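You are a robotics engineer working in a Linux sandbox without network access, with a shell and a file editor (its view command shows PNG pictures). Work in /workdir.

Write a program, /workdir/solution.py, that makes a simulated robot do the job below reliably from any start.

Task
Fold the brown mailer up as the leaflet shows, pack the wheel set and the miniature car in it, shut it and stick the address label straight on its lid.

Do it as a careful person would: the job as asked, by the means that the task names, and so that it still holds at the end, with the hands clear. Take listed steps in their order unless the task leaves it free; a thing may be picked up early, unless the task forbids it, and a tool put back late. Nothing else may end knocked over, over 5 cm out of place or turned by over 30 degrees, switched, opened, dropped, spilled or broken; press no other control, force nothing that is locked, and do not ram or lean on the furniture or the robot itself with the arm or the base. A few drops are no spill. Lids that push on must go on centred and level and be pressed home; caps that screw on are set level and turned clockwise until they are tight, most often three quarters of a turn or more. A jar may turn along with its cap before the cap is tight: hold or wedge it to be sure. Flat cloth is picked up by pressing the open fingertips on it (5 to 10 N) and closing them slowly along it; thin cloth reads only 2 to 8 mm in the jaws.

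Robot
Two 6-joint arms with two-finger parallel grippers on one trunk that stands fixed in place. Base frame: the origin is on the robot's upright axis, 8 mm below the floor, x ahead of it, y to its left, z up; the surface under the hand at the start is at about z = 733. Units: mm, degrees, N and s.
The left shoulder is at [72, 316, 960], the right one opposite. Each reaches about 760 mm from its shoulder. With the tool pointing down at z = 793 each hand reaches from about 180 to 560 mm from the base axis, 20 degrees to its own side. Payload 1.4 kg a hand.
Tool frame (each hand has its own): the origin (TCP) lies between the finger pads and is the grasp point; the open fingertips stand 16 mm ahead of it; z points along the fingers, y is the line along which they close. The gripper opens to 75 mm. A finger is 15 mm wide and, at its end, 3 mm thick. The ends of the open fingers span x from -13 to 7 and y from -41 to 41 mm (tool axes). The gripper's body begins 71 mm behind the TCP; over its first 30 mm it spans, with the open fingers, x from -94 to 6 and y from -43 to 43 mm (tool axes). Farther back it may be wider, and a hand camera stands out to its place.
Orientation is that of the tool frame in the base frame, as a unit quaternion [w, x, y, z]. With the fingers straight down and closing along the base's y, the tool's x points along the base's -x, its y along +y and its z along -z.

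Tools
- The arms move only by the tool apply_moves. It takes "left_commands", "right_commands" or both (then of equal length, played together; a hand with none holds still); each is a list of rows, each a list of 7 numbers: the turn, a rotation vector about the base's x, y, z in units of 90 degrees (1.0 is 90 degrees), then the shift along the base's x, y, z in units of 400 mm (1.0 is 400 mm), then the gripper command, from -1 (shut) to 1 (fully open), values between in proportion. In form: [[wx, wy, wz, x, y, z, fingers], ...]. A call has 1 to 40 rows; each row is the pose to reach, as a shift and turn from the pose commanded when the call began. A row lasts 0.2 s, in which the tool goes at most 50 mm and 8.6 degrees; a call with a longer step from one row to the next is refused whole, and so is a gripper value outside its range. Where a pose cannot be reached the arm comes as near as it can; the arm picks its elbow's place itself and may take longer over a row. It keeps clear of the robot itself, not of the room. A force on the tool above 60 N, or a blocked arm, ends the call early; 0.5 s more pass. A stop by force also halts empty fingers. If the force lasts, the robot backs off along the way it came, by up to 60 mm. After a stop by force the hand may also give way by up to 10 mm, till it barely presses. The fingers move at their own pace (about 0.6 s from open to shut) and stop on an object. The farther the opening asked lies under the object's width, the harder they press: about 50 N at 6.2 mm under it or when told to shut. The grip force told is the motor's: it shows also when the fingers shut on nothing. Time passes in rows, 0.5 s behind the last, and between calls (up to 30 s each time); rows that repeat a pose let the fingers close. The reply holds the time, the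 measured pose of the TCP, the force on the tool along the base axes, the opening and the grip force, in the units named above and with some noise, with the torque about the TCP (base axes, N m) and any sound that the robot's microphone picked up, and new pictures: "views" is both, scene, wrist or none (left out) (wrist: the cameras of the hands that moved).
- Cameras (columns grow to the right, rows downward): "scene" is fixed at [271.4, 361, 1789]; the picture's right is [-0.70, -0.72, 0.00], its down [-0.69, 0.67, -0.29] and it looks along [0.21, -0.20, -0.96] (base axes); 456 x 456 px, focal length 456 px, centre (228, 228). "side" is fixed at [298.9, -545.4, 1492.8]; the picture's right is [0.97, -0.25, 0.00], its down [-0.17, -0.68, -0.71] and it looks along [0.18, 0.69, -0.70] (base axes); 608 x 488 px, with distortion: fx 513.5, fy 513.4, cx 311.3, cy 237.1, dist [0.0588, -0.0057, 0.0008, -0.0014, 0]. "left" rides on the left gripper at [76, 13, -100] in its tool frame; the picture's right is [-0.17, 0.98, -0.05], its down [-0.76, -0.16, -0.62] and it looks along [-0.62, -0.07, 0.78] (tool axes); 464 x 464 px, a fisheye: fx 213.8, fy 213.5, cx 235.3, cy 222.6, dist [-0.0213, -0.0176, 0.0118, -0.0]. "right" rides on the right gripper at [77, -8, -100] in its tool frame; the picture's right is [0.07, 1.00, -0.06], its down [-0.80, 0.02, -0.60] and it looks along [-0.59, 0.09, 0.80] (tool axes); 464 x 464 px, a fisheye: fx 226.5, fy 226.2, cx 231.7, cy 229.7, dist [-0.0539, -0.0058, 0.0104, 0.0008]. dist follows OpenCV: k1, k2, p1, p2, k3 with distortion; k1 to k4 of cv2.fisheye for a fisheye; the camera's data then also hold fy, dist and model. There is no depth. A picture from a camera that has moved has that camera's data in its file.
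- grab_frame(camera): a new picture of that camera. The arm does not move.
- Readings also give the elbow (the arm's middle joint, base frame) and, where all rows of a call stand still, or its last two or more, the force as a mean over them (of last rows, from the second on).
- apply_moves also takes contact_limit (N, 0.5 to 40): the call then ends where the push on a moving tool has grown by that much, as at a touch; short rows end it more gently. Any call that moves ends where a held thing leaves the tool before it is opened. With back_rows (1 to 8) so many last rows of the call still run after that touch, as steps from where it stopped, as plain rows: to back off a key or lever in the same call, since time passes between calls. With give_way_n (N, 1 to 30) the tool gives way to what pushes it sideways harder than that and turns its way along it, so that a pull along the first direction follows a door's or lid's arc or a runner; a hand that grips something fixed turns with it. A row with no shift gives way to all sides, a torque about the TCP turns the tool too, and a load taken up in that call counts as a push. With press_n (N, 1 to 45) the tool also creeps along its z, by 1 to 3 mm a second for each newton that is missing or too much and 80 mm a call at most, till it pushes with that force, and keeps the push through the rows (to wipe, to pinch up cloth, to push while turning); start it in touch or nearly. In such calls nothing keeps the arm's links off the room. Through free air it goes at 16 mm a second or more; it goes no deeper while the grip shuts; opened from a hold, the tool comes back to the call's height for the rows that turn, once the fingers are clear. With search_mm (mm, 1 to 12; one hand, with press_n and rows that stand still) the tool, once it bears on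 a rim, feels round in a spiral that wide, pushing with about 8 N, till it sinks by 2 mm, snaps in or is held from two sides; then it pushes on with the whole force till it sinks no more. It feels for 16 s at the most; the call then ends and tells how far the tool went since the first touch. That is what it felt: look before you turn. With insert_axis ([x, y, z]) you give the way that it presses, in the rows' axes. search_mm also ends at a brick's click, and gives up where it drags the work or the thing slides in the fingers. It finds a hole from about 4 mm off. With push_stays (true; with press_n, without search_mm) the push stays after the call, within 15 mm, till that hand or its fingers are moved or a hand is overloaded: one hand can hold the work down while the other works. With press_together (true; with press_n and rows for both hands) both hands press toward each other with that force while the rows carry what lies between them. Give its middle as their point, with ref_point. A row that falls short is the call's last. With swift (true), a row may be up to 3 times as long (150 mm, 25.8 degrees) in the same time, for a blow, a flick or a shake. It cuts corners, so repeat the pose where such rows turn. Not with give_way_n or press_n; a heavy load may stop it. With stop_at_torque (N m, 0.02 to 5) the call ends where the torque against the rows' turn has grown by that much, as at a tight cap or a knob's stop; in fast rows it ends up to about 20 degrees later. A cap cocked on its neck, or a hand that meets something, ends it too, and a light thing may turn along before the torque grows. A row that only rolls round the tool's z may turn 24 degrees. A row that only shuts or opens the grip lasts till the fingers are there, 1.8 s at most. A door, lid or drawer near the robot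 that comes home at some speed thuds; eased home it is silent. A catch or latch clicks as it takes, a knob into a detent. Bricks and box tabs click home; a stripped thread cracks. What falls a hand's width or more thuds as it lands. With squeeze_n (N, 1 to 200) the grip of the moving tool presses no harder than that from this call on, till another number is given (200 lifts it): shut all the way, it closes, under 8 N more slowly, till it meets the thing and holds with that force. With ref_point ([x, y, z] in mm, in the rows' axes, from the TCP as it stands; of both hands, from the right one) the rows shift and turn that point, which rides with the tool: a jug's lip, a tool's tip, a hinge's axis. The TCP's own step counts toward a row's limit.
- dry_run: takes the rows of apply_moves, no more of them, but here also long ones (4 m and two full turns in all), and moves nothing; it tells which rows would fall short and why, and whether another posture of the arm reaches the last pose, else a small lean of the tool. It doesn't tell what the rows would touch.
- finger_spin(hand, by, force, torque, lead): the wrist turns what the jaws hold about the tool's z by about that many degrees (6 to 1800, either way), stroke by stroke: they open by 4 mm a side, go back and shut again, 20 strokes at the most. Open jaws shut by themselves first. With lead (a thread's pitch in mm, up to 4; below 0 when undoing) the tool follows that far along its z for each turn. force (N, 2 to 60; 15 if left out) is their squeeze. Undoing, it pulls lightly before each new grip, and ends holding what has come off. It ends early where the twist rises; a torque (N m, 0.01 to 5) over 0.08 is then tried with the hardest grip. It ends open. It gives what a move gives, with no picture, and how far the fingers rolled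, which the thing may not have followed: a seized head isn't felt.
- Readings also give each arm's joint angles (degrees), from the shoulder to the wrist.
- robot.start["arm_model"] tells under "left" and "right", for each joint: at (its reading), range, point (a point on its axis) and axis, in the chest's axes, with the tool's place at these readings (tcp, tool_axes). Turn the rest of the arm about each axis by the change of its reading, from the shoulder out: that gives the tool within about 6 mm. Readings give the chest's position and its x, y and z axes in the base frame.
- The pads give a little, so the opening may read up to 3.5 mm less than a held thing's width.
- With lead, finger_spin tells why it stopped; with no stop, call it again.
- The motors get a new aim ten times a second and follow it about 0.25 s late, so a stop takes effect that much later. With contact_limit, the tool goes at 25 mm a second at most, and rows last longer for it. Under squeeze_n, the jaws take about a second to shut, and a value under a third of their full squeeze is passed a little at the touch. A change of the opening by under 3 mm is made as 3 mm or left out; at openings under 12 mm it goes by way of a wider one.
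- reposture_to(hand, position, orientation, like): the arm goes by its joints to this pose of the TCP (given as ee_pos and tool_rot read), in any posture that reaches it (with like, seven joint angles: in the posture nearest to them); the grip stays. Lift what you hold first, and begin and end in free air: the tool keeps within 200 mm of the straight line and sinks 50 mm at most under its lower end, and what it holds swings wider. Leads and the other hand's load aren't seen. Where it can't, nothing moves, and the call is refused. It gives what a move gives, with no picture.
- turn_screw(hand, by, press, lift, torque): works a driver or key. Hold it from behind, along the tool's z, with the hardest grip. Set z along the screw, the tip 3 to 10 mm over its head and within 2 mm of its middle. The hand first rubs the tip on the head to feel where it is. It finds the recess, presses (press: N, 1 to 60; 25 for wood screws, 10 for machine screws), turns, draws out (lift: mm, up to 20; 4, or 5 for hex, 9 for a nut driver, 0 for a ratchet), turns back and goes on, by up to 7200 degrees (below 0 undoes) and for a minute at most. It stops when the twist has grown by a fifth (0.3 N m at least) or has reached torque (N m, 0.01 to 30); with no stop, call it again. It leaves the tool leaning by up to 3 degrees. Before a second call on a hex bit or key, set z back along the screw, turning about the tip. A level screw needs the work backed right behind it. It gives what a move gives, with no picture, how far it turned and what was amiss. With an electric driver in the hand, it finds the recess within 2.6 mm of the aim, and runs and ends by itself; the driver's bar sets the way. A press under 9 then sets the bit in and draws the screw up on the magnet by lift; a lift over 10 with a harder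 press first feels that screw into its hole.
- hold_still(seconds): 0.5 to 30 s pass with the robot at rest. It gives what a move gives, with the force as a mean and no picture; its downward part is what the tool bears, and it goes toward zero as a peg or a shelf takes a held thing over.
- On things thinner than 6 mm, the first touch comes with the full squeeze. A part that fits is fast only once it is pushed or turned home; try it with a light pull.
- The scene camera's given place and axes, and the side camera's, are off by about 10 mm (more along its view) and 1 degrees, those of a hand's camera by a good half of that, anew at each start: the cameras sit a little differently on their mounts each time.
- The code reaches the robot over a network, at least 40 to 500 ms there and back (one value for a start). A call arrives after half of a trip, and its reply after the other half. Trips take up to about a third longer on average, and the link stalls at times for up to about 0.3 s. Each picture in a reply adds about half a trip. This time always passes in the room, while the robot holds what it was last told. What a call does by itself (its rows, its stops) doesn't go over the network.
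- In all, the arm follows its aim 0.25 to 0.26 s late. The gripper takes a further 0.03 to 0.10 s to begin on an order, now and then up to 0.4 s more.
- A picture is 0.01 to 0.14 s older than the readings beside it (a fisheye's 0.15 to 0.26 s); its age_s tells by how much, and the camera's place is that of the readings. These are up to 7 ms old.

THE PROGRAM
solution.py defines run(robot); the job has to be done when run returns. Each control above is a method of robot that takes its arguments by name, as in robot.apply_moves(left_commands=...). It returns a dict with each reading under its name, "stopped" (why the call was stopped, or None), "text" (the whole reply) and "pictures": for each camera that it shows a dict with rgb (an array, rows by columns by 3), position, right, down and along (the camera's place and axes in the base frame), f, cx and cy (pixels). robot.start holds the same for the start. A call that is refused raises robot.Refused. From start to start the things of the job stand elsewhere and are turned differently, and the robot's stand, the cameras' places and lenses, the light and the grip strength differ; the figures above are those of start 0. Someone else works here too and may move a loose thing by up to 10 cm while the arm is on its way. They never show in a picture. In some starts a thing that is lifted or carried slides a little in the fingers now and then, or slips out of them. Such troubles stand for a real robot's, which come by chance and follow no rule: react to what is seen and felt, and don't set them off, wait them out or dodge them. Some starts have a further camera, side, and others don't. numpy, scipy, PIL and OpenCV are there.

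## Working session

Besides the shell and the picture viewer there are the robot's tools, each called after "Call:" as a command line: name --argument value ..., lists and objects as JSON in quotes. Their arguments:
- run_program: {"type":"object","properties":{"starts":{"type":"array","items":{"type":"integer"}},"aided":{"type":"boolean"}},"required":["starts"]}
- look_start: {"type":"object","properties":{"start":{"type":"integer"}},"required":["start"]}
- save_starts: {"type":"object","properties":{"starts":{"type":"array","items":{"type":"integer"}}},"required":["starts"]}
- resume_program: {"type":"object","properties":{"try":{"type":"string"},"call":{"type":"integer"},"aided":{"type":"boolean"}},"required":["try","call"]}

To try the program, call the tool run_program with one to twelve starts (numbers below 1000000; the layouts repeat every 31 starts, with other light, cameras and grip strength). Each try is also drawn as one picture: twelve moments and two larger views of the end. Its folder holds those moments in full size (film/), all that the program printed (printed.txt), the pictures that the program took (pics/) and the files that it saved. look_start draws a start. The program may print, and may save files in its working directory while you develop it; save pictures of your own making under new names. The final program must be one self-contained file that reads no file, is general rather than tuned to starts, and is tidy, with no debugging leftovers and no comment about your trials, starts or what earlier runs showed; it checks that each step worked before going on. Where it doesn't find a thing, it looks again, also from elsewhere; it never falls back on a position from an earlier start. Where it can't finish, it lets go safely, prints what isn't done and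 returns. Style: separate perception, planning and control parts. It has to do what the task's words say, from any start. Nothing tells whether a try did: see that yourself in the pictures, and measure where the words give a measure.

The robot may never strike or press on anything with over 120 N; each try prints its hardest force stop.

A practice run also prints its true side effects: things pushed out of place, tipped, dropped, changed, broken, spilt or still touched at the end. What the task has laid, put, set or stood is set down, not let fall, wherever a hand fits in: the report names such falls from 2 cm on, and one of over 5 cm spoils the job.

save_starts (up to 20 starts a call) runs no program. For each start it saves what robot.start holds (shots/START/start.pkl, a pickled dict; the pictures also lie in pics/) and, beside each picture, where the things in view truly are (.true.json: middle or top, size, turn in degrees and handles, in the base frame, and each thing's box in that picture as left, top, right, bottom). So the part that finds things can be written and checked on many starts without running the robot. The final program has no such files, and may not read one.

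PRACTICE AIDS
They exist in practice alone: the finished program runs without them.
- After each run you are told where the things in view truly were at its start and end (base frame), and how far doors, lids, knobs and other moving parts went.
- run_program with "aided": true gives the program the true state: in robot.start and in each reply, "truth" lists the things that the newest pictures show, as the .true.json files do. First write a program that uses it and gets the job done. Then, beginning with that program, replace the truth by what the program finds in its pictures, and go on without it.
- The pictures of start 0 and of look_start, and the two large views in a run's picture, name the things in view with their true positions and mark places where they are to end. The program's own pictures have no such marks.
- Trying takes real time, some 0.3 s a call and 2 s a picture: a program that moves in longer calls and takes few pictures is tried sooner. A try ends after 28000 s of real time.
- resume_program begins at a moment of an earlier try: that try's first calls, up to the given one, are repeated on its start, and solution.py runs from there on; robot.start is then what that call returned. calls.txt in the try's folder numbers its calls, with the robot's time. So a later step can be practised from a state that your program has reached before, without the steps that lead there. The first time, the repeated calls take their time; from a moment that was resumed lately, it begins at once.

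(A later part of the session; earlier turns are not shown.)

```bash
cd /workdir && cat src/50_paths.py src/52_folds.py
```

```text
# =====================================================================================================
# Planning: poses and paths of the fingertips
# =====================================================================================================

FAST, BRISK, SLOW, CREEP = 200.0, 100.0, 45.0, 20.0
FULL_SQUEEZE = 200


class Step:
    """A waypoint: pose of the fingertips, opening (None keeps it), and a force to exert with a point of the hand."""

    def __init__(self, pose, grip=None, push=(0, 0, 0), contact=(0, 0, 0)):
        self.pose, self.grip, self.push, self.contact = pose, grip, vec(*push), vec(*contact)

    def toward(self, other, share):
        return Step(self.pose.toward(other.pose, share), self.grip + share * (other.grip - self.grip),
                    self.push + share * (other.push - self.push), self.contact + share * (other.contact - self.contact))

    def within(self, frame):
        return Step(frame @ self.pose, self.grip, frame.R @ self.push, self.contact)


class Move:
    """Steps or poses for one hand in one go, then `rest` rows at rest; with `snap` the new opening is asked for at once."""

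    def __init__(self, hand, steps, speed=SLOW, rest=0, snap=False, **options):
        self.hand, self.steps = hand, [step if isinstance(step, Step) else Step(step) for step in steps]
        self.options = dict(options, speed=speed, rest=rest, snap=snap)


def pointing(tip, camera, lean=(0, 0)):
    """Fingers down at a point, the camera on the given side, the hand leaning by so many degrees along x and y."""
    side = unit((camera[0], camera[1], 0))
    return Pose(tip, turn(np.cross(Z, (lean[0], lean[1], 0))) @ np.array([side, np.cross(side, Z), -Z]).T)


def viewing(arm, target, distance, camera, lean):
    """A pose from which the camera sees the target past the fingers; a stretched arm is avoided, as its readings are less true."""
    def ease(pose):
        return min(arm.reserves(pose).min(), JOINT_RESERVE + 1), min(arm.true_joints(pose)[2], 2 * STRETCHED_ELBOW)

    homeward = unit((arm_foot(arm.hand) - target)[:2])
    poses = []
    for extra in sorted(range(-44, 50, 4), key=abs):
        pose = pointing(target, unit(camera[:2]) + max(extra, 0) / 80 * homeward, vec(*lean[:2]) + extra * homeward)
        back = distance + 1.5 * max(extra, 0)
        poses.append(Pose(pose @ (0.25 * back - 47, 0, -back), pose.R))
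    return max(poses, key=ease)


def resting(hand, table_height):
    return pointing((230, 500 * SIDE[hand], table_height + 250), (-1, -0.5 * SIDE[hand]))


FIRST_VIEWS = ((0, 25, 0), (75, 15, 15), (60, -10, 35), (0, 10, 40), (-80, 5, 25), (-70, 35, 0), (-10, 10, -12))
WORKING_VIEWS = ((0, 0, 0), (80, 20, 15), (75, -15, 15), (70, 0, 48), (0, 0, 45), (10, 32, 40), (-90, 0, 25), (-80, 45, 0),
                 (0, 45, 0), (0, 20, -15))


def calibration_views(arm, blank, views, distance):
    """Views of the blank; each is given as the camera's turn inward and the lean toward the robot and outward."""
    side, target = SIDE[arm.hand], blank.pose @ (0, 55, 0)
    axes = turn((bearing(target - arm_foot(arm.hand)) + 38 * side) * Z)
    return [viewing(arm, target, distance, axes @ (-cos(roll), -side * sin(roll), 0), axes @ (-back, side * out, 0))
            for roll, back, out in views]


# =====================================================================================================
# Planning: the folds, as moves in the mailer's frame
#
# The long walls are folded with the lid toward the left arm, all the rest with the lid away from the robot.
# A crease keeps about two thirds of a bend that is held for some seconds, so each panel is taken far past its place.
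# =====================================================================================================

CROSSWISE, FACING = 0.0, -90.0
NEAR_END, NEAR_SIDE = (-1, 0), (0, -1)
DWELL = 25
OVER_LID = pointing(Z, X, (-10, 0)).R


def spring(stiffness, angle, radius):
    """Force with which a panel pushes back, that far from its crease."""
    return stiffness * np.radians(np.clip(angle, 0, 0.42 * max(angle, 0) + 7)) / radius


def beside_long_wall(hand):
    return Move(hand, [Step(pointing((-30, 250 * SIDE[hand], 170), NEAR_END, (-10, 20 * SIDE[hand])), 0)], FAST)


def beside_end(hand, distance=230):
    return Move(hand, [Step(pointing((distance * END[hand], -40, 150), NEAR_SIDE, (15 * END[hand], -15)), 0)], FAST)


def hold_down(hand, spot, camera, lean, force, grip=0, height=40, level=0.0):
    tip = pointing((*spot, level), camera, lean)
    tip.p[2] += CARD / 2 + np.abs(tip.R[2, :2]) @ (7, grip / 2 + 2.4)
    return [Move(hand, [Step(tip.shifted(height * Z), grip)], FAST), Move(hand, [tip.shifted(8 * Z)], BRISK),
            Move(hand, [tip, Step(tip, grip, -force * Z)], rest=1)]


def prise(hand, panel):
    """One finger holds the card down just inside a crease; the other takes the panel by its edge and rolls it up."""
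    end = END[hand]
    crease, outward, width, camera, lean = {
        'flap': (FLAP_HINGE * Y, Y, FLAP_EDGE - FLAP_HINGE, NEAR_END, (-10, 0)),
        'front': (vec(-45, -HALF_DEPTH, 0), -Y, 63.1, NEAR_END, (-14, 0)),
        'inner': (end * TOP_HINGE * X, end * X, INNER_EDGE - TOP_HINGE, NEAR_SIDE, (0, -22))}[panel]
    span, wide = min(width + 11, OPEN), min(width + 18, OPEN)

    def at(roll, grip, down=0.0, inward=0.0, out=0.0, up=0.0):
        rolled = turn(np.cross(outward, Z) * (roll - 2.3))
        axes = rolled @ pointing(Z, camera, lean).R
        tip = crease + (out + width - span) * outward + (CARD / 2 + up + 7 * abs(axes[2, 0])) * Z + rolled @ outward * span / 2
        inner_finger = -axes.T @ rolled @ outward * span / 2
        return Step(Pose(tip, axes), grip, -inward * outward - down * Z, np.interp(roll, [1, 9], [0, 1]) * inner_finger)

    return [Move(hand, [at(-4, span, out=7, up=90)], FAST), Move(hand, [at(-4, span, out=7, up=20)], BRISK),
            Move(hand, [at(-4, span, out=7, up=5), at(-4, span, 2, out=7, up=5)], rest=1),
            Move(hand, [at(-4, span, 1.5, 3 if panel == 'inner' else 1.5, up=5)], CREEP, rest=1),
            Move(hand, [at(0, span, 3, 2), at(1, span, 30, 3)], rest=1),
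            Move(hand, [at(1, 0, 30)], rest=2, snap=True, squeeze_n=9),
            Move(hand, [at(roll, 0, 30) for roll in np.linspace(9, 43, 5)]),
            Move(hand, [at(roll, 0, 30) for roll in (34, 24, 15)]),
            Move(hand, [at(15, wide, 10), at(15, wide, 5, out=3)], rest=2, snap=True, squeeze_n=FULL_SQUEEZE),
            Move(hand, [at(15, wide, out=3, up=5), at(15, wide, out=10, up=15), at(5, wide, out=10, up=90)], BRISK)]


def on_long_wall(outward, u, angle, radius, lean, push=1.0):
    """Shut fingers against the outside of the back or front wall."""
    along, inward = vec(0, outward * cos(angle), sin(angle)), vec(0, -outward * sin(angle), cos(angle))
    tip = vec(u, outward * HALF_DEPTH, 0) + radius * along - inward * (0, 4, 3)
    return Step(pointing(tip, NEAR_END, (0, outward * lean)), 0, push * spring(170, angle, radius) * inward)


def overfold(hand, u, sweep, effort):
    outward, first_lean, lean = SIDE[hand], sweep[0][2], sweep[-1][2]
    pressed = Step(on_long_wall(outward, u, 151, 47, lean - 5).pose, 0, effort * vec(0, -7 * outward, -16))
    back = [on_long_wall(outward, u, angle, 47, np.interp(angle, [60, 145], [first_lean, lean]), 0) for angle in (145, 130, 110, 90, sweep[0][0] - 5)]
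    return [Move(hand, [on_long_wall(outward, u, *place) for place in sweep]), Move(hand, [pressed], rest=DWELL), Move(hand, back)]


def take_flap():
    def under(angle, grip, lean, radius=42):
        finger = vec(-30, FLAP_HINGE + radius * cos(angle), radius * sin(angle))
        return Step(pointing(finger + vec(0, -cos(lean), sin(lean)) * max(grip - CARD, 0) / 2, NEAR_END, (0, lean)), grip)

    outside = under(5, 36, 45, 70)
    return [Move(LEFT, [Step(outside.pose.shifted(40 * Z), 36)], FAST),
            Move(LEFT, [outside, under(7, 36, 45), under(25, 28, 48), under(38, 22, 52)]), Move(LEFT, [under(38, 0, 52)], rest=2)]


def swing_lid():
    """Raises the back wall by the flap, with lid and wall drawn taut, so that only the wall's own crease bends."""
    def at(angle, taut=1.0):
        along, lean = vec(0, cos(angle), sin(angle)), np.interp(angle, [0, 40, 130], [52, 50, 10]) if taut else 10
        tip = vec(-30, HALF_DEPTH, 0) + 166 * along + 42 * vec(0, sin(lean), cos(lean))
        return Step(pointing(tip, NEAR_END, (0, lean)), 0, taut * (6 * along + spring(170, angle, 120) * np.cross(X, along)))

    last = at(80, 0).pose
    return [Move(LEFT, [at(angle) for angle in range(0, 141, 10)], BRISK, rest=DWELL),
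            Move(LEFT, [at(angle, 0) for angle in range(130, 79, -10)], BRISK), Move(LEFT, [Step(last, 50)], rest=2),
            Move(LEFT, [last.shifted(60 * Z), last.shifted((0, 130, 50))], BRISK)]


def set_back_wall(effort):
    sweep = ((60, 47, 55, 0), (75, 45, 52, 0), (90, 45, 42, 0.4), (110, 45, 35, 0.8), (130, 45, 30), (140, 45, 25))
    return [Move(LEFT, [on_long_wall(1, -20, 40, 130, 45, 0), on_long_wall(1, -20, 45, 75, 55, 0)], FAST),
            *overfold(LEFT, -20, sweep, effort), beside_long_wall(LEFT)]


def set_front_wall(effort):
    """The wall is raised at its near end, where the leaning hand has room, and bent over beyond the hand that holds the floor."""
    outside = [pointing((-70, -HALF_DEPTH - out, w), NEAR_END, (0, -45)) for out, w in ((78, 40), (73, 4), (58, 4))]
    up = [on_long_wall(-1, -70, *place) for place in ((20, 54, 55), (35, 50, 60), (50, 47, 55), (70, 45, 45), (90, 45, 40), (80, 45, 40, 0))]
    sweep = ((80, 45, 40, 0), (90, 45, 40), (110, 45, 40), (125, 45, 40), (140, 45, 40))
    return [Move(RIGHT, [Step(outside[0], 0)], FAST), Move(RIGHT, outside[1:] + up), *overfold(RIGHT, 45, sweep, effort),
            beside_long_wall(RIGHT)]


def grip_front_wall(hand, u=45, w=36, lean=25, force=10):
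    """The hand comes in from the front, leaning out of the way of a flap that overhangs the box."""
    end = END[hand]

    def at(aside, v, up, forward):
        return pointing((end * (u + aside), v, w + up), (end, 0), (end * lean, forward))

    tip = at(0, -HALF_DEPTH, 0, 2)
    return [Move(hand, [Step(at(60, -100, 70, -20), 40), at(5, -62, 48, -22)], FAST), Move(hand, [at(0, -50, 2, -18), tip], BRISK),
            Move(hand, [Step(tip, 0)], rest=3, squeeze_n=FULL_SQUEEZE), Move(hand, [Step(tip, 0, -force * Z)])]


def grip_end_wall(hand):
    tip = pointing((85 * END[hand], -5, 35), NEAR_SIDE, (0, -25))
    return [Move(hand, [Step(tip.shifted((0, -15, 55)), 36)], FAST), Move(hand, [tip], BRISK),
            Move(hand, [Step(tip, 0)], rest=3, squeeze_n=25), Move(hand, [Step(tip, 0, -12 * Z)])]


def fold_ear(hand, wall):
    end, outward = END[hand], {'front': -1, 'back': 1}[wall]
    leans = {'front': ((15, 15, 15, 15), (-30, -17, -10, 5)), 'back': ((30, 25, 20, 10), (5, -12, -20, -30))}[wall]

    def at(angle, radius=38, push=1.0, up=0.0):
        behind = vec(end * sin(angle), outward * cos(angle), 0)
        tip = vec(end * (EAR_HINGE + radius * cos(angle)), outward * (55 - radius * sin(angle)), 16 + up)
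        lean = [np.interp(angle, [0, 60, 90, 150], values) for values in leans] * vec(end, 1)
        return Step(pointing(tip + behind * (CARD / 2 + np.abs(behind) @ (7, 2.4, 0)), (-end, -0.27), lean), 0,
                    -push * spring(57, angle, radius) * behind)

    return [Move(hand, [at(0, 100, up=70), at(-50, 70, up=60)], FAST), Move(hand, [at(-50, 50)], BRISK),
            Move(hand, [at(angle) for angle in range(-45, 91, 15)]), Move(hand, [at(angle) for angle in range(105, 166, 15)], rest=DWELL),
            Move(hand, [at(angle, push=0) for angle in range(150, 89, -15)]), Move(hand, [at(90, push=0, up=65)], BRISK)]


def draw_walls_in(hand):
    """Folding the ears has eased the long walls outward; the fingers draw them back by the tops of the ears."""
    def at(angle, force=0.0, up=0.0):
        v, w = HALF_DEPTH + 64.5 * cos(angle + 35.5), 64.5 * sin(angle + 35.5) + 5 + up
        return Step(pointing((64 * END[hand], 0, w), (-END[hand], 0), (44 * END[hand], 0)), min(OPEN, 2 * v - 2), -force * Z)

    return [Move(hand, [Step(pointing((130 * END[hand], -20, 110), (-END[hand], 0), (35 * END[hand], 0)), 60), at(79, up=25)], FAST),
            Move(hand, [at(79), at(79, 8)], rest=2), Move(hand, [at(84, 8), at(88, 8)], CREEP, rest=3),
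            Move(hand, [at(92, 8), at(96, 8)], CREEP, rest=3), Move(hand, [at(96), at(96, up=45)])]


def on_end_wall(hand, out, w, lean, span=0.0, push=(0, 0), tilt=1.0):
    """One finger so far outside an end of the floor and so high, the other one a span farther out."""
    end = END[hand]
    leaning = turn(end * lean * Y)
    axes = leaning @ pointing(Z, NEAR_SIDE, (0, -20 - 27 * tilt)).R
    tip = vec(end * (HALF_LENGTH + out), 38 * tilt - 8, w) + leaning @ (end * span / 2, 0, 0)
    return Step(Pose(tip, axes), span, (end * push[0], 0, push[1]))


def astride_end_wall(hand, span=0.0, force=0.0, lean=0.0, up=0.0):
    """The fingers on both sides of the doubled wall, lightly against it or a span apart, and the palm on its top."""
    width = max(span, 9.7)
    step = on_end_wall(hand, 2 - width * cos(lean), 20 + up + width * sin(lean), lean, width)
    return Step(step.pose, max(span, 8.2), -force * Z, contact=-74 * Z)


def roll_end_wall(hand, lying):
    """Raises the outer wall, from flat or from half up, and leads the inner wall down over the ears."""
    def between(inner, outer, push=(0, 0)):
        across = vec(*outer) - inner
        return on_end_wall(hand, *inner, -bearing(across), min(OPEN, np.hypot(*across)), push)

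    under = [on_end_wall(hand, *place, tilt=0) for place in ((145, 45, 30), (140, 4, 30), (124, 4, 30), (114, 12, 37), (106, 24, 46))]
    up = [on_end_wall(hand, out, w, lean, 0, (-w / 150, out / 150), tilt)
          for out, w, lean, tilt in ((96, 44, 53, 0.1), (78, 68, 60, 0.3), (50, 90, 62, 0.7), (12, 103, 60, 1))]
    over = []
    for angle in range(15, 106, 15):
        out, w, radius = (np.interp(angle, [0, 90, 135], values) for values in ((4, 2, -2), (68, 66, 68), (40, 36, 39)))
        outer = np.interp(angle, [15, 45, 135], [25, 8, 4]), np.interp(angle, [15, 90, 135], [50, 30, 15])
        over.append(between((out - radius * sin(angle), w + radius * cos(angle)), outer, (-2 * cos(angle), -2 * sin(angle))))
    over += [between((-34, 48), (3, 20), (1, -2)), between((-28, 38), (3, 18), (2, -3))]
    over += [astride_end_wall(hand, span, 3, lean) for span, lean in ((34, 30), (30, 20), (28, 10), (28, 0))]
    path = under + up + over if lying else [between((50, 90), (80, 22)), between((0, 98), (30, 30))] + over[2:]
    return [Move(hand, path[:1], FAST), Move(hand, path[1:], rest=2)]


def square_end_wall(hand):
    """The palm bends the top strip square; a slanting strip wedges on the ears."""
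    apart = astride_end_wall(hand, 28, 3)
    return [Move(hand, [apart], rest=2, squeeze_n=FULL_SQUEEZE), Move(hand, [astride_end_wall(hand, 28, 26)], rest=DWELL),
            Move(hand, [apart], rest=1)]


def squeeze_end_wall(hand):
    return [Move(hand, [astride_end_wall(hand, force=3)], rest=5, snap=True, squeeze_n=10)]


def ease_end_wall(hand, up):
    """The tabs jam on the floor unless the fingers draw the inner wall up a little as they squeeze it."""
    return [Move(hand, [astride_end_wall(hand, up=up)], rest=3, squeeze_n=min(50, 8 + 4 * up))]


def loosen_on_end_wall(hand):
    return [Move(hand, [astride_end_wall(hand, span, 3)], rest=3, snap=True, squeeze_n=FULL_SQUEEZE) for span in (12.5, 0)]


def press_end_wall(hand, force):
    """The palm presses the wall down, so that its tabs enter the floor; the fingers only guide it, and at last let it slide."""
    light, hard, free = astride_end_wall(hand, 0, 10), astride_end_wall(hand, 0, force), astride_end_wall(hand, 12.5, force)
    path = [light] * 3 + [light.toward(hard, 0.7)] * 4 + [hard] * 8 + [free] * 6 + [astride_end_wall(hand, 12.5, 10)]
    return [Move(hand, path, rest=2, brief=True)]


def leave_end_wall(hand):
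    free = [pointing((u * END[hand], v, w), NEAR_SIDE, (0, -25)) for u, v, w in ((80, -10, 40), (85, -25, 95))]
    return [Move(hand, [astride_end_wall(hand, 40)], rest=2), Move(hand, free, BRISK)]


def flap_hinge(lid):
    return vec(0, HALF_DEPTH, HEIGHT) + (FLAP_HINGE - LID_HINGE) * vec(0, -sin(lid), cos(lid))


def on_flap(turned, lid, grip=0.0, out=0.0):
    """The left hand, from the end of the box, on the flap that is turned forward from upright."""
    return Step(Pose(flap_hinge(lid), turn(turned * X)) @ pointing((-35 - out, 0, 32 + 0.7 * out), X, (-55, 0)), grip)


def crease_flap(lid, flap):
    """Leaves the lid upright. The flap is bent no more than needed, since its spring holds the lid shut."""
    bend = np.linspace((lid + flap, lid), (86, -38), 9)
    return [Move(LEFT, [on_flap(lid + flap, lid, 50, out=100)], FAST), Move(LEFT, [on_flap(lid + flap, lid, 50)], BRISK),
            Move(LEFT, [on_flap(lid + flap, lid)], rest=3), Move(LEFT, [on_flap(*angles) for angles in bend], BRISK, rest=DWELL),
            Move(LEFT, [on_flap(80, lid) for lid in (-20, -5, 8)], BRISK), Move(LEFT, [on_flap(78, -2), on_flap(78, -2, 50)], rest=2),
            Move(LEFT, [on_flap(78, -2, 50, out=110)], BRISK), Move(LEFT, [on_flap(5, 0, OPEN, out=130)], FAST)]


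def raise_lid(start, flap):
    """Shut fingers lead the half open lid back by the edge of its flap."""
    def at(lid, ahead=0.0, up=0.0):
        edge = flap_hinge(lid) + (FLAP_EDGE - FLAP_HINGE) * vec(0, -sin(lid + flap), cos(lid + flap))
        return Step(pointing(edge + (-15, 3 - ahead, up - 24), X, (-10, -15)), 0)

    return [Move(LEFT, [at(start, 30, 70)], FAST), Move(LEFT, [at(start, 30)], BRISK),
            Move(LEFT, [at(lid) for lid in np.linspace(start, -30, 8)], rest=DWELL), Move(LEFT, [at(5, 30), at(5, 30, 50)])]


def crease_wing(hand):
    """One finger sweeps the wing round to the lid, at first well ahead since the box gives way; then the other backs the lid."""
    end = END[hand]

    def at(angle, push=1.0, out=0.0, radius=41):
        u, v = WING_HINGE + radius * cos(angle) + 4 * sin(angle) + out, HALF_DEPTH - radius * sin(angle) + 4 * cos(angle)
        span = OPEN if angle < 90 else min(OPEN, np.interp(angle, [90, 110], [75, 56]) - v)
        force = push * (spring(110, angle, radius) + np.interp(angle, [0, 15, 60, 105], [0, 5, 5, 0]))
        return Step(pointing((end * u, v + span / 2, 123 + 0.6 * out), (-end, 0), (55 * end, 0)), span,
                    (-end * force * sin(angle), -force * max(cos(angle), 0), 0))

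    return [Move(hand, [at(-20, out=60)], FAST), Move(hand, [at(-20)], BRISK), Move(hand, [at(angle) for angle in range(0, 91, 15)]),
            Move(hand, [at(angle) for angle in (*range(100, 161, 10), 165)], rest=DWELL),
            Move(hand, [at(angle, 0) for angle in range(150, 89, -15)]), Move(hand, [at(90, 0, out=90)], BRISK)]


def on_lid(lid):
    """A point on the outside of the lid, and its normal."""
    normal = vec(0, cos(lid), sin(lid))
    return flap_hinge(lid) + 45 * vec(0, sin(lid), -cos(lid)) + CARD / 2 * normal - 15 * X, normal


def tuck_flap_in(start, flap_at_rest):
    """Astride the flap's crease the left hand bends the flap down; then it lowers the lid till the flap is behind the front wall."""
    def astride(lid, flap, radius, slack=0.0, down=3.0, up=0.0):
        (behind, normal), along = on_lid(lid), vec(0, -sin(lid + flap), cos(lid + flap))
        on_the_flap = flap_hinge(lid) + radius * along - CARD / 2 * np.cross(X, along) - 15 * X
        leaning = turn(max(-12, bearing((behind - on_the_flap)[1:])) * X)
        span = min(OPEN, (behind - on_the_flap) @ normal / (leaning[:, 1] @ normal) + slack)
        return Step(Pose(on_the_flap + leaning[:, 1] * span / 2 + up * Z, leaning @ OVER_LID), span,
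                    down * np.cross(normal, X) - (not slack) * np.interp(lid, [20, 64], [2.4, 3.4]) * normal)

    above, touching = (astride(start, np.clip(flap_at_rest, 50, 75), 42, 20, 0, up) for up in (30, 0))
    return [Move(LEFT, [Step(pointing((-170, -20, 230), X, (-30, 0)), OPEN), above], FAST),
            Move(LEFT, [touching, astride(start + 3, 85, 42, 18, 1.5), astride(8, 105, 42, 12, 2.5), astride(12, 120, 42, 6)]),
            Move(LEFT, [astride(*place) for place in ((20, 120, 42), (35, 120, 42), (50, 120, 40), (64, 118, 36), (74, 110, 30, 0, 2))])]


def over_lid(lid, lean, force, span=OPEN):
    (point, normal), leaning = on_lid(lid), turn(lean * X)
    return Step(Pose(point - leaning[:, 1] * span / 2, leaning @ OVER_LID), span, -force * normal)


def press_lid():
    return [Move(LEFT, [over_lid(78, 14, 4, 54), over_lid(80, 3, 4.5)], rest=2),
            Move(LEFT, [over_lid(85, 5, 5), over_lid(90, 10, 6)], CREEP, rest=3), Move(LEFT, [over_lid(90, 10, 20)], rest=10)]


def leave_lid():
    return [Move(LEFT, [over_lid(90, 10, 0), over_lid(80, 10, 0)], CREEP), Move(LEFT, [over_lid(80, 10, 0).pose.shifted(80 * Z)], BRISK)]


HOLD_FOR_LID = hold_down(RIGHT, (10, -20), NEAR_END, (0, -52), 35)
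HOLD_FOR_BACK_WALL = hold_down(RIGHT, (-10, -46), NEAR_END, (0, -54), 25, height=12)
HOLD_FOR_FRONT_WALL = [Move(LEFT, [pointing((-50, v, w), NEAR_END, (-10, 0)) for v, w in ((130, 270), (-15, 265), (-15, 100))], FAST),
                       *hold_down(LEFT, (-50, 14), NEAR_END, (-12, -2), 45, height=50)]
HOLD_FOR_EARS = hold_down(RIGHT, (150, -15), NEAR_SIDE, (0, -22), 28, grip=40, height=80)
HOLD_FOR_ROLLING = hold_down(RIGHT, (45, -15), NEAR_SIDE, (20, -24), 20, height=80)
HOLD_BY_RIGHT_RIM = hold_down(RIGHT, (82.5, -25), NEAR_SIDE, (45, -5), 18, level=HEIGHT - CARD)
HOLD_BY_LEFT_WALL = grip_end_wall(LEFT)
HOLD_BY_FRONT_WALL = {hand: grip_front_wall(hand) for hand in HANDS}
GRIP_FOR_TURNING = grip_front_wall(LEFT, u=30, w=32, lean=14, force=1)
```

```bash
cd /workdir && cat src/60_control.py && sed -n 1,330p src/70_job.py
```

```text
# =====================================================================================================
# Control
# =====================================================================================================

ROW_TIME, MAX_ROWS, ROW_LIMITS = 0.2, 40, (49.0, 8.2)


class Hand:
    """One arm: what it was told and what it reads. Poses are those of the point between the fingertips."""

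    def __init__(self, name, reply):
        self.name = name
        self.errors = ArmErrors(name)
        self.heading, self.torque = np.zeros(6), np.zeros(6)
        self.read(reply)
        self.halt(Step(self.reading, min(self.width, OPEN)))
        self.in_doubt = False

    def read(self, reply):
        w, x, y, z = reply[self.name + '_tool_rot']
        self.reading = Pose(reply[self.name + '_ee_pos'], Rotation.from_quat([x, y, z, w]).as_matrix())
        self.q = arm_joints(self.name, self.reading.p, self.reading.R)
        self.width, self.squeeze = reply[self.name + '_grip_width'], reply[self.name + '_grasp_force']
        self.force = np.array(reply[self.name + '_contact_force'])

    def halt(self, command):
        """A path has ended early, at this command; the next one begins where the fingers are."""
        self.command, self.step, self.torque, self.in_doubt = command.pose, command, np.zeros(6), True
        self.recalibrate(self.errors)

    def recalibrate(self, errors):
        self.errors = errors
        self.step = Step(self.tip, self.step.grip)
        self.aimed_q = self.errors.true_joints(self.aim)

    @property
    def aim(self):
        return self.step.pose

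    @property
    def loaded_q(self):
        return self.q - JOINT_GIVE * self.torque

    @property
    def tip(self):
        return self.errors.true_tcp(self.loaded_q, self.heading) @ Pose(TCP_TO_TIP)

    def halfway(self, start, goal):
        """The middle of a wide turn, on the side on which the wrist can make it."""
        step = start.toward(goal, 0.5)
        q = sum(self.errors.true_joints(self.errors.within_reach(end.pose)) for end in (start, goal)) / 2
        return Step(Pose(step.pose.p, arm_chain(self.name, q)[0].R), step.grip)

    def command_for(self, step, brief=False):
        """The TCP pose to ask for: each joint is led by its friction and by the torque that the push needs.

        The push is eased where the motors would be overtaxed or the pose that is asked for would lie in the robot's body.
        """
        q = self.errors.true_joints(self.errors.within_reach(step.pose))
        self.heading, self.aimed_q = np.clip(self.heading + (q - self.aimed_q) / 0.4, -1, 1), q
        torque = push_torques(self.name, q, step.pose @ step.contact, step.push)
        q = q - self.errors.joint_errors(gravity_torques(self.name, q), self.heading) + JOINT_FRICTION * self.heading
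        for share in np.linspace(1, 0, 21) / max(np.max(np.abs(torque) / (BRIEF_STRENGTH if brief else LASTING_STRENGTH)), 1):
            self.step, self.torque = step, share * torque
            self.command = arm_chain(self.name, q + self.torque * (JOINT_GIVE + 1 / JOINT_STIFFNESS))[0]
            bearable = brief or np.linalg.norm(self.command.p - step.pose @ -TCP_TO_TIP) < LASTING_LEAD
            if not torque.any() or (bearable and reserves(self.name, self.command.p, self.command.R)[-1] > 0.6):
                break
        return Step(self.command, step.grip)


class Arms:
    """Plays fingertip paths on one or both arms."""

    def __init__(self, robot):
        self.robot, self.sounds = robot, ''
        self.hands = {name: Hand(name, robot.start) for name in HANDS}

    def __getitem__(self, name):
        return self.hands[name]

    def move(self, paths, speed=BRISK, rest=0, snap=False, brief=False, **options):
        """paths: for each hand a list of steps or poses; the lists are played in step."""
        for name in paths if snap else ():
            last = self[name].step
            self[name].step = Step(last.pose, paths[name][0].grip, last.push, last.contact)
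        origin = {name: Step(hand.command, hand.step.grip) for name, hand in self.hands.items()}
        try:
            goals = [{name: self[name].command_for(steps[name], brief) for name in paths} for steps in self.sample(paths, speed, rest)]
            return self.follow(origin, goals, **options)
        except (self.robot.Refused, Mishap) as error:
            for name, hand in self.hands.items():
                hand.halt(origin[name])
            raise Mishap(str(error))

    def follow(self, origin, goals, views=None, carrying=False, **options):
        """Plays commands call by call and keeps `origin` at the last one that the robot took.

        The path goes on after a row that falls a little short, and after card has slipped through the fingers.
        """
        setbacks = 0
        while goals:
            goals = self.within_limits(origin, goals)
            pictures = {'views': views} if views and len(goals) <= MAX_ROWS else {}
            reply = self.robot.apply_moves(**self.rows(origin, goals[:MAX_ROWS]), **options, **pictures)
            self.take(reply)
            stopped, short = reply['stopped'], re.search(r'(\w+) hand out of reach.*short by ([\d.]+)', reply['text'])
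            early = re.search(r'row (\d+)', stopped or short[0]) if stopped or short else None
            done = min(int(early[1]) if early else MAX_ROWS, len(goals))
            before = ([dict(origin)] + goals)[done - 1]
            origin.update(goals[done - 1])
            goals = [{**origin, **goal} for goal in goals[done - 1:]] if stopped else goals[done:]
            setbacks += bool(early)
            if stopped:
                origin.update({name: Step(self[name].reading, step.grip) for name, step in origin.items()})
                if carrying or 'left the tool' not in stopped or setbacks > 12:
                    raise Mishap(stopped)
            elif short:
                name, missing = short[1], float(short[2])
                origin[name] = origin[name].toward(before[name], missing / max(origin[name].pose.gap(before[name].pose)[0], missing, 1))
                self[name].in_doubt = True
                if missing > 20 or setbacks > 12:
                    raise Mishap(short[0])
        return reply

    def can_reach(self, name, pose):
        """Whether a hand gets there past the robot's body and the other arm."""
        hand = copy(self[name])
        origin = {name: Step(hand.command, hand.step.grip)}
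        with suppress(self.robot.Refused, Mishap):
            return 'short by' not in self.robot.dry_run(**self.rows(origin, [{name: hand.command_for(Step(pose, 0))}]))['text']
        return False

    @staticmethod
    def within_limits(origin, goals):
        rows = [origin]
        for goal in goals:
            last = rows[-1]
            count = 1 + int(max(max(np.divide(last[name].pose.gap(goal[name].pose), ROW_LIMITS)) for name in goal))
            rows += [{name: last[name].toward(goal[name], k / count) for name in goal} for k in range(1, count + 1)]
        return rows[1:]

    def sample(self, paths, speed, rest):
        now = {name: self[name].step for name in paths}
        rows = []
        for index in range(max(map(len, paths.values()))):
            goal = dict(now)
            for name, path in paths.items():
                if index < len(path):
                    step = path[index] if isinstance(path[index], Step) else Step(path[index])
                    goal[name] = Step(step.pose, now[name].grip if step.grip is None else step.grip, step.push, step.contact)
            if max(now[name].pose.gap(goal[name].pose)[1] for name in paths) > 100:
                halfway = {name: self[name].halfway(now[name], goal[name]) for name in paths}
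                rows += self.stretch(now, halfway, speed)
                now = halfway
            rows += self.stretch(now, goal, speed)
            now = goal
        return rows + rows[-1:] * rest

    @staticmethod
    def stretch(start, goal, speed):
        limits = (speed * ROW_TIME, min(7.0, speed * ROW_TIME * 0.6), 5.0)
        sizes = [(*start[name].pose.gap(goal[name].pose), np.linalg.norm(goal[name].push - start[name].push)) for name in goal]
        count = max(1, int(np.ceil(np.divide(sizes, limits).max() - 1e-6)))
        return [{name: start[name].toward(goal[name], k / count) for name in goal} for k in range(1, count + 1)]

    @staticmethod
    def rows(origin, commands):
        def row(start, step):
            return np.r_[turn_vector(step.pose.R @ start.R.T) / 90, (step.pose.p - start.p) / 400,
                         np.clip(2 * step.grip / OPEN - 1, -1, 1)].tolist()

        return {name + '_commands': [row(origin[name].pose, steps[name]) for steps in commands] for name in commands[0]}

    def take(self, reply):
        self.sounds += ''.join(re.findall('heard.*', reply['text']))
        for hand in self.hands.values():
            hand.read(reply)
            hand.in_doubt |= bool(reply['stopped'])

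    def settle(self, name):
        """After a stop the commanded pose is known only roughly; in free air it can be set anew."""
        hand = self[name]
        if hand.in_doubt:
            x, y, z, w = Rotation.from_matrix(hand.command.R).as_quat()
            with suppress(self.robot.Refused):
                reply = self.robot.reposture_to(hand=name, position=hand.command.p.tolist(), orientation=[w, x, y, z])
                hand.in_doubt = False
                self.take(reply)


# =====================================================================================================
# The job: looking and moving
# =====================================================================================================

class Worker:
    """Knows the arms and what has been seen so far; looks at things and plays moves."""

    def __init__(self, robot):
        self.robot, self.arms = robot, Arms(robot)
        self.calibration, self.palettes = Calibration(), {}
        self.mailer, self.table, self.goods = None, None, {}
        self.hold, self.pinch = None, None

    @property
    def table_height(self):
        return self.mailer.pose.p[2] if self.mailer else USUAL_TABLE_HEIGHT

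    def play(self, moves, frame=None):
        for move in moves:
            self.arms.move({move.hand: [step.within(frame or self.mailer.pose) for step in move.steps]}, **move.options)
            if self.arms[move.hand].tip.gap(self.arms[move.hand].aim)[0] > (40 if move.steps[-1].push.any() else 25):
                raise Mishap('the %s hand did not get to its place' % move.hand)

    def retire(self, *hands):
        self.arms.move({hand: [Step(resting(hand, self.table_height), 0)] for hand in hands}, FAST)

    def let_go(self, hand, height=95, grip=None):
        """Eases off, opens to the given width and rises to that height over the table."""
        pose = self.arms[hand].aim
        self.arms.move({hand: [pose, Step(pose, grip)]}, SLOW, rest=2 if grip else 0, squeeze_n=FULL_SQUEEZE)
        if pose.p[2] < self.table_height + height:
            self.arms.move({hand: [Pose((*pose.p[:2], self.table_height + height), pose.R)]}, BRISK)

    def take_hold(self, moves):
        """Holds the mailer in this way, unless it is held so already."""
        if self.hold is not moves:
            self.release_hold()
            self.play(moves)
            self.hold = moves

    def release_hold(self, height=95):
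        """A hand that presses rises to that height; one that grips opens and leaves the way it came."""
        hold, self.hold = self.hold, None
        if hold and any('squeeze_n' in move.options for move in hold):
            hand, way_in = hold[0].hand, hold[0].steps + hold[1].steps
            self.let_go(hand, 0, way_in[0].grip)
            self.play([Move(hand, way_in[::-1], BRISK)], self.arms[hand].aim @ way_in[-1].pose.inverse())
        elif hold:
            self.let_go(hold[0].hand, height)
        if hold and height > 90:
            self.arms.settle(hold[0].hand)

    @staticmethod
    def tries(complaint, count=3):
        yield from range(count)
        raise Failure(complaint)

    @contextmanager
    def guarded(self):
        """After a mishap both hands come clear, so that the step can be looked at and tried again."""
        try:
            yield
        except Mishap as mishap:
            print('Backing off:', mishap)
            self.come_clear()

    def come_clear(self):
        """Both hands stop pushing where they are, open, rise (over the lid, if they are near it) and retire."""
        holder = self.hold[0].hand if self.hold else RIGHT
        with suppress(Mishap):
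            self.arms.move({hand: [self.arms[hand].tip] for hand in HANDS}, SLOW)
        for hand in (OTHER[holder], holder):
            with suppress(Mishap):
                if hand == holder:
                    self.release_hold(0)
            with suppress(Mishap):
                near_lid = self.mailer and self.mailer.angles.get('back', 0) > 30 and self.mailer.pose.gap(self.arms[hand].tip)[0] < 280
                has_label = hand == RIGHT and self.pinch
                self.let_go(hand, 250 if near_lid else 130, None if has_label else min(OPEN, self.arms[hand].width + 25))
        for hand in HANDS + HANDS[:1]:
            with suppress(Mishap):
                self.retire(hand)
                self.arms.settle(hand)

    def look(self, views):
        """Takes the hands to these poses and gives their pictures."""
        if any(self.arms[hand].in_doubt for hand in views):
            self.arms.move({hand: [pose] for hand, pose in views.items()}, FAST)
            for hand in views:
                self.arms.settle(hand)
        reply = self.arms.move({hand: [Step(pose, 0)] for hand, pose in views.items()}, FAST, rest=4, views='wrist')
        return [self.picture(hand, reply) for hand in views]

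    def picture(self, hand, reply=None):
        if not reply or hand not in reply['pictures']:
            reply = self.robot.grab_frame(camera=hand)
        return Picture(reply['pictures'][hand], self.arms[hand])

    def look_down_at(self, hand, target, distance, lean=15):
        homeward = unit((arm_foot(hand) - target)[:2])
        return self.look({hand: viewing(self.arms[hand].errors, target, distance, homeward, -lean * homeward)})[0]

    def inspect(self, hands, target, expected=None, spread=25):
        """Measures the mailer anew; the panels in `expected` have been bent to about these angles."""
        expected = expected or {}
        before = {name: int(self.mailer.angles.get(name, 0)) for name in expected}
        ranges = {name: (min(before[name], angle - spread), max(before[name], angle + spread)) for name, angle in expected.items()}
        leans = ((-18, 28), (4, 46)) if expected else ((-15, 28),)
        guess, fits = self.mailer.folded(expected), []
        for attempt in self.tries('the mailer could not be made out', 4):
            pictures = []
            for ahead, aside in leans:
                pictures += self.look({hand: viewing(self.arms[hand].errors, guess.pose @ target, 210 + 20 * attempt, -X,
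                                                     (ahead - 6 * attempt, (aside - 4 * attempt) * SIDE[hand])) for hand in hands})
            fits.append(self.fit(pictures, guess, ranges))
            best = max(fits, key=lambda fit: fit.agreement)
            if best.good and (best.agreement > 0.62 - 0.06 * attempt or not guess.angles):
                self.mailer = best.mailer
                return self.mailer.angles
            guess = Mailer(best.mailer.pose, guess.angles)

    def fit(self, pictures, expected, ranges):
        return MailerFit(pictures, self.palettes, self.table, expected, ranges)

    def sight_blank(self, picture):
        """A sighting of the flat blank, near where it is thought to be or else anywhere; None if it doesn't show."""
        for search in (False, True) if picture.hand in self.palettes else (True,):
            blank = search_blank(picture, self.table_height) if search else self.mailer
            palette = self.palettes.get(picture.hand) or Palette(picture, blank)
            sighting = Sighting(picture, palette, blank)
            if sighting.good:
                self.palettes[picture.hand], self.mailer = palette, blank
                return sighting
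        return None

    def find_blank(self):
        for hand, x, y in ((RIGHT, 440, 20), (LEFT, 460, 180), (RIGHT, 420, -160), (LEFT, 560, 60)):
            self.retire(OTHER[hand])
            if self.sight_blank(self.look_down_at(hand, vec(x, y, self.table_height), 300)):
                return
        raise Failure('the flat mailer was not found')

    def calibrate(self, views, distance):
        """Looks at the flat blank from many sides; this tells the errors of the arms and where it lies."""
        for _ in self.tries('the pictures of the flat mailer do not agree'):
            pictures, sightings = [], []
            for hand in (RIGHT, LEFT):
                self.retire(OTHER[hand])
                for view in calibration_views(self.arms[hand].errors, self.mailer, views, distance):
                    with self.guarded():
                        pictures += self.look({hand: view})
                        sightings.append(self.sight_blank(pictures[-1]))
            shift = self.calibration.add(self.mailer.pose, [sighting for sighting in sightings if sighting])
            if shift:
                break
            self.find_blank()
        self.mailer = Mailer(self.calibration.places[-1])
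        for hand in HANDS:
            self.arms[hand].recalibrate(self.calibration.errors[hand])
        for picture in pictures:
            picture.pose = picture.posture.camera_pose(self.calibration.errors[picture.hand])
        for thing in [self.table, self.table.feeder, *self.goods.values()] if self.table else ():
            thing.pose = shift @ thing.pose
        return pictures

    def locate_feeder(self, near):
        for attempt in self.tries('the label feeder was not found', 4):
            spot = near + ((0, 0, 0), (0, 0, 0), (80, -120, 0), (-60, -150, 0))[attempt]
            picture = self.look_down_at(RIGHT, spot + FEEDER_SIZE[2] * Z, 200 if attempt else 170)
            feeder, score = search_feeder([picture], self.palettes, spot, 260)
            if score > 0.45:
                return feeder

    def locate_label(self):
        """The label on the feeder, or None."""
        for distance in (90, 120, 150):
            if not self.pinch:
                self.table.feeder = self.locate_feeder(self.table.feeder.pose.p)
            guess = self.table.feeder.pose @ Pose(LABEL_ON_FEEDER)
            label, share = fit_label(self.look_down_at(RIGHT, guess.p, distance, 0), guess)
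            if share > 0.5:
                return label
        return None

    def sight_label(self, expected):
        """The label against its place on the lid, or None; seen from over the middle, a bend doesn't seem a skew."""
        for view in islice((view for view in LABEL_VIEWS if self.arms.can_reach(LEFT, self.mailer.pose @ view)), 3):
            picture, = self.look({LEFT: self.mailer.pose @ view})
            fit = self.fit([picture], self.mailer, {})
            place = (fit.mailer if fit.good else self.mailer).pose @ LABEL_PLACE
            label, share = fit_label(picture, place @ expected)
            if share > 0.45:
                return place.inverse() @ label
        return None

    def locate_good(self, name):
        """Looks closely at where a good was last seen, and round the left of the table if it isn't there."""
        spots = [self.table.pose @ spot for spot in ((130, -150, 0), (360, -150, 0), (130, -400, 0), (360, -400, 0), (40, -250, 0), (200, -600, 0))]
        spots = ([self.goods[name].pose.p] if name in self.goods else []) + spots
        for _ in self.tries('the %s was not found' % name, len(spots)):
            spot = spots.pop(0)
            height = 280 if np.linalg.norm(spot - self.mailer.pose.p) < 240 and self.mailer.angles else 170
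            good = find_good(name, self.look_down_at(LEFT, spot, height), self.palettes[LEFT], self.table, spot, 250)
            if good:
                self.goods[name] = good
                if np.linalg.norm(good.pose.p - spot) < 60:
                    return good
                spots.insert(0, good.pose.p)


# =====================================================================================================
# The job: its steps
# =====================================================================================================

class Job(Worker):
    def __init__(self, robot):
        super().__init__(robot)
        self.loads, self.stations, self.quarter_turn = {}, {}, []

    def survey(self):
        self.find_blank()
        pictures = self.calibrate(FIRST_VIEWS, 250)
        pictures.append(self.look_down_at(LEFT, self.mailer.pose.p + (40, 300, 0), 260))
        feeder = self.locate_feeder(search_feeder(pictures, self.palettes, self.mailer.pose.p + (60, -350, 0), 320)[0].pose.p)
        self.table = find_table(pictures, self.palettes, self.mailer, feeder)
        self.plan()
        for name in PACKING_PLACES:
            for picture in pictures[::-1]:
                good = find_good(name, picture, self.palettes[picture.hand], self.table, self.table.pose @ (230, -250, 0), 330)
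                if good:
                    self.goods[name] = good
                    break
            else:
                self.locate_good(name)

    def plan(self):
        places = [level_pose(x, y, self.table_height, yaw) @ LABEL_PLACE for x, y, yaw in ((430, 80, FACING), (460, 140, FACING + 10))]
        self.loads = workloads(plan_pinch(self.arms[RIGHT].errors, self.table.feeder.pose @ Pose(LABEL_ON_FEEDER), places))
        self.stations = plan_stations(self.loads, self.table)
        self.quarter_turn = plan_turn(Mailer(self.stations['long walls'], WALLS_UP), self.stations[LEFT], self.table)

    def others(self, name):
        return [good for other, good in self.goods.items() if other != name]

    def pick_up(self, name):
        """Takes a good in the left hand and lifts it a little."""
        reserve = JOINT_RESERVE
        for _ in self.tries('the %s could not be picked up' % name, 6):
            good = self.locate_good(name)
            grasp = plan_grasp(self.arms[LEFT].errors, good, self.others(name), reserve)
            with self.guarded():
                if not grasp:
                    self.play(rake(good), Pose())
                    continue
                self.play(straddle_good(grasp), Pose())
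                if self.arms[LEFT].tip.p[2] > grasp.pose.p[2] + 7:
                    raise Mishap('the fingers came down on something')
                self.play(grip_good(grasp), Pose())
                if self.arms[LEFT].width > 0.5 * good.size[1]:
                    self.arms.move({LEFT: [grasp.pose.shifted(15 * Z)]}, SLOW, carrying=True)
                    return grasp
                self.let_go(LEFT, grip=grasp.opening)
            reserve += 1

    def carry(self, grasp, path, goal):
        """Carries the held good along a path and sets it down; where the way is barred, it is put back."""
        hand = self.arms[LEFT]
        try:
            self.play(lower_good(path, goal), Pose())
        except Mishap:
            if hand.width < 10:
                raise
            passed, goal = path[:np.argmin([hand.tip.gap(pose)[0] for pose in path])], grasp.pose
            aloft = Pose((*hand.tip.p[:2], self.table_height + 100), hand.tip.R)
            self.play(lower_good([aloft, *passed[::-1], goal.shifted(20 * Z)], goal), Pose())
        self.play(leave_good(goal, hand.width), Pose())

    def swept(self, route=()):
        """Where on the table the mailer or a hand will pass, or a good would be out of reach behind the lid."""
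        hulls = [self.stations[name] @ load.hull[load.hull[:, 2] < 35] for name, load in self.loads.items()]
        hulls += [pose @ (scale * FLAT_OUTLINE) for pose in route for scale in (1, 0.4)]
        hulls += [pose @ FLAT_OUTLINE[np.abs(FLAT_OUTLINE[:, 1]) < 60] for pose in self.quarter_turn]
        return cKDTree(np.vstack(hulls + [self.stations['packing'] @ BEHIND_THE_LID])[:, :2])

    def parked(self, name, swept, grasp=None):
        return plan_parking(self.arms[LEFT].errors, self.goods[name], self.others(name), swept, self.table, grasp)

    def park(self, name, grasp, swept):
        parked = self.parked(name, swept, grasp)
        with self.guarded():
            self.carry(grasp, [pose.shifted(28 * Z) for pose in (grasp.pose, parked.pose @ grasp.hold)], parked.pose @ grasp.hold)
            self.goods[name] = parked

    def clear_the_way(self, route):
        """Sets aside the goods that lie in the way, if there is a better place for them."""
        def room(good):
            return swept.query(good.footprint()[:, :2])[0].min()

        swept = self.swept(route)
        for _ in range(4):
            blocking = [name for name, good in self.goods.items() if room(good) < min(14, room(self.parked(name, swept)) - 8)]
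            if not blocking:
                return
            name = min(blocking, key=lambda name: np.linalg.norm(self.goods[name].pose.p - arm_foot(LEFT)))
            self.retire(RIGHT)
            self.park(name, self.pick_up(name), swept)
            self.locate_good(name)

    def is_at(self, station, lenience):
        """Whether the mailer stands about as well as at a station."""
        load, goal = self.loads[station], self.stations[station]
        goal.p[2] = self.table_height
        return (np.all(self.mailer.pose.gap(goal) < vec(15, 4) * lenience)
                or load.cost(self.mailer.pose, self.table) < load.cost(goal, self.table) + 2 * lenience)

    def slide_blank(self):
        lenience = 1.0
        for _ in self.tries('the flat mailer could not be slid into place', 12):
            if self.is_at('long walls', lenience):
                break
            lenience += 0.5 * self.is_at('long walls', 3)
            strokes = plan_strokes(self.mailer.pose, self.stations['long walls'], self.table)
            self.clear_the_way([pose for _, route in strokes for pose in route])
            with self.guarded():
                self.stroke(*strokes[0])
            self.inspect(HANDS, BALANCE_POINT)
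        self.clear_the_way([self.mailer.pose])
        self.calibrate(WORKING_VIEWS, 210)
```

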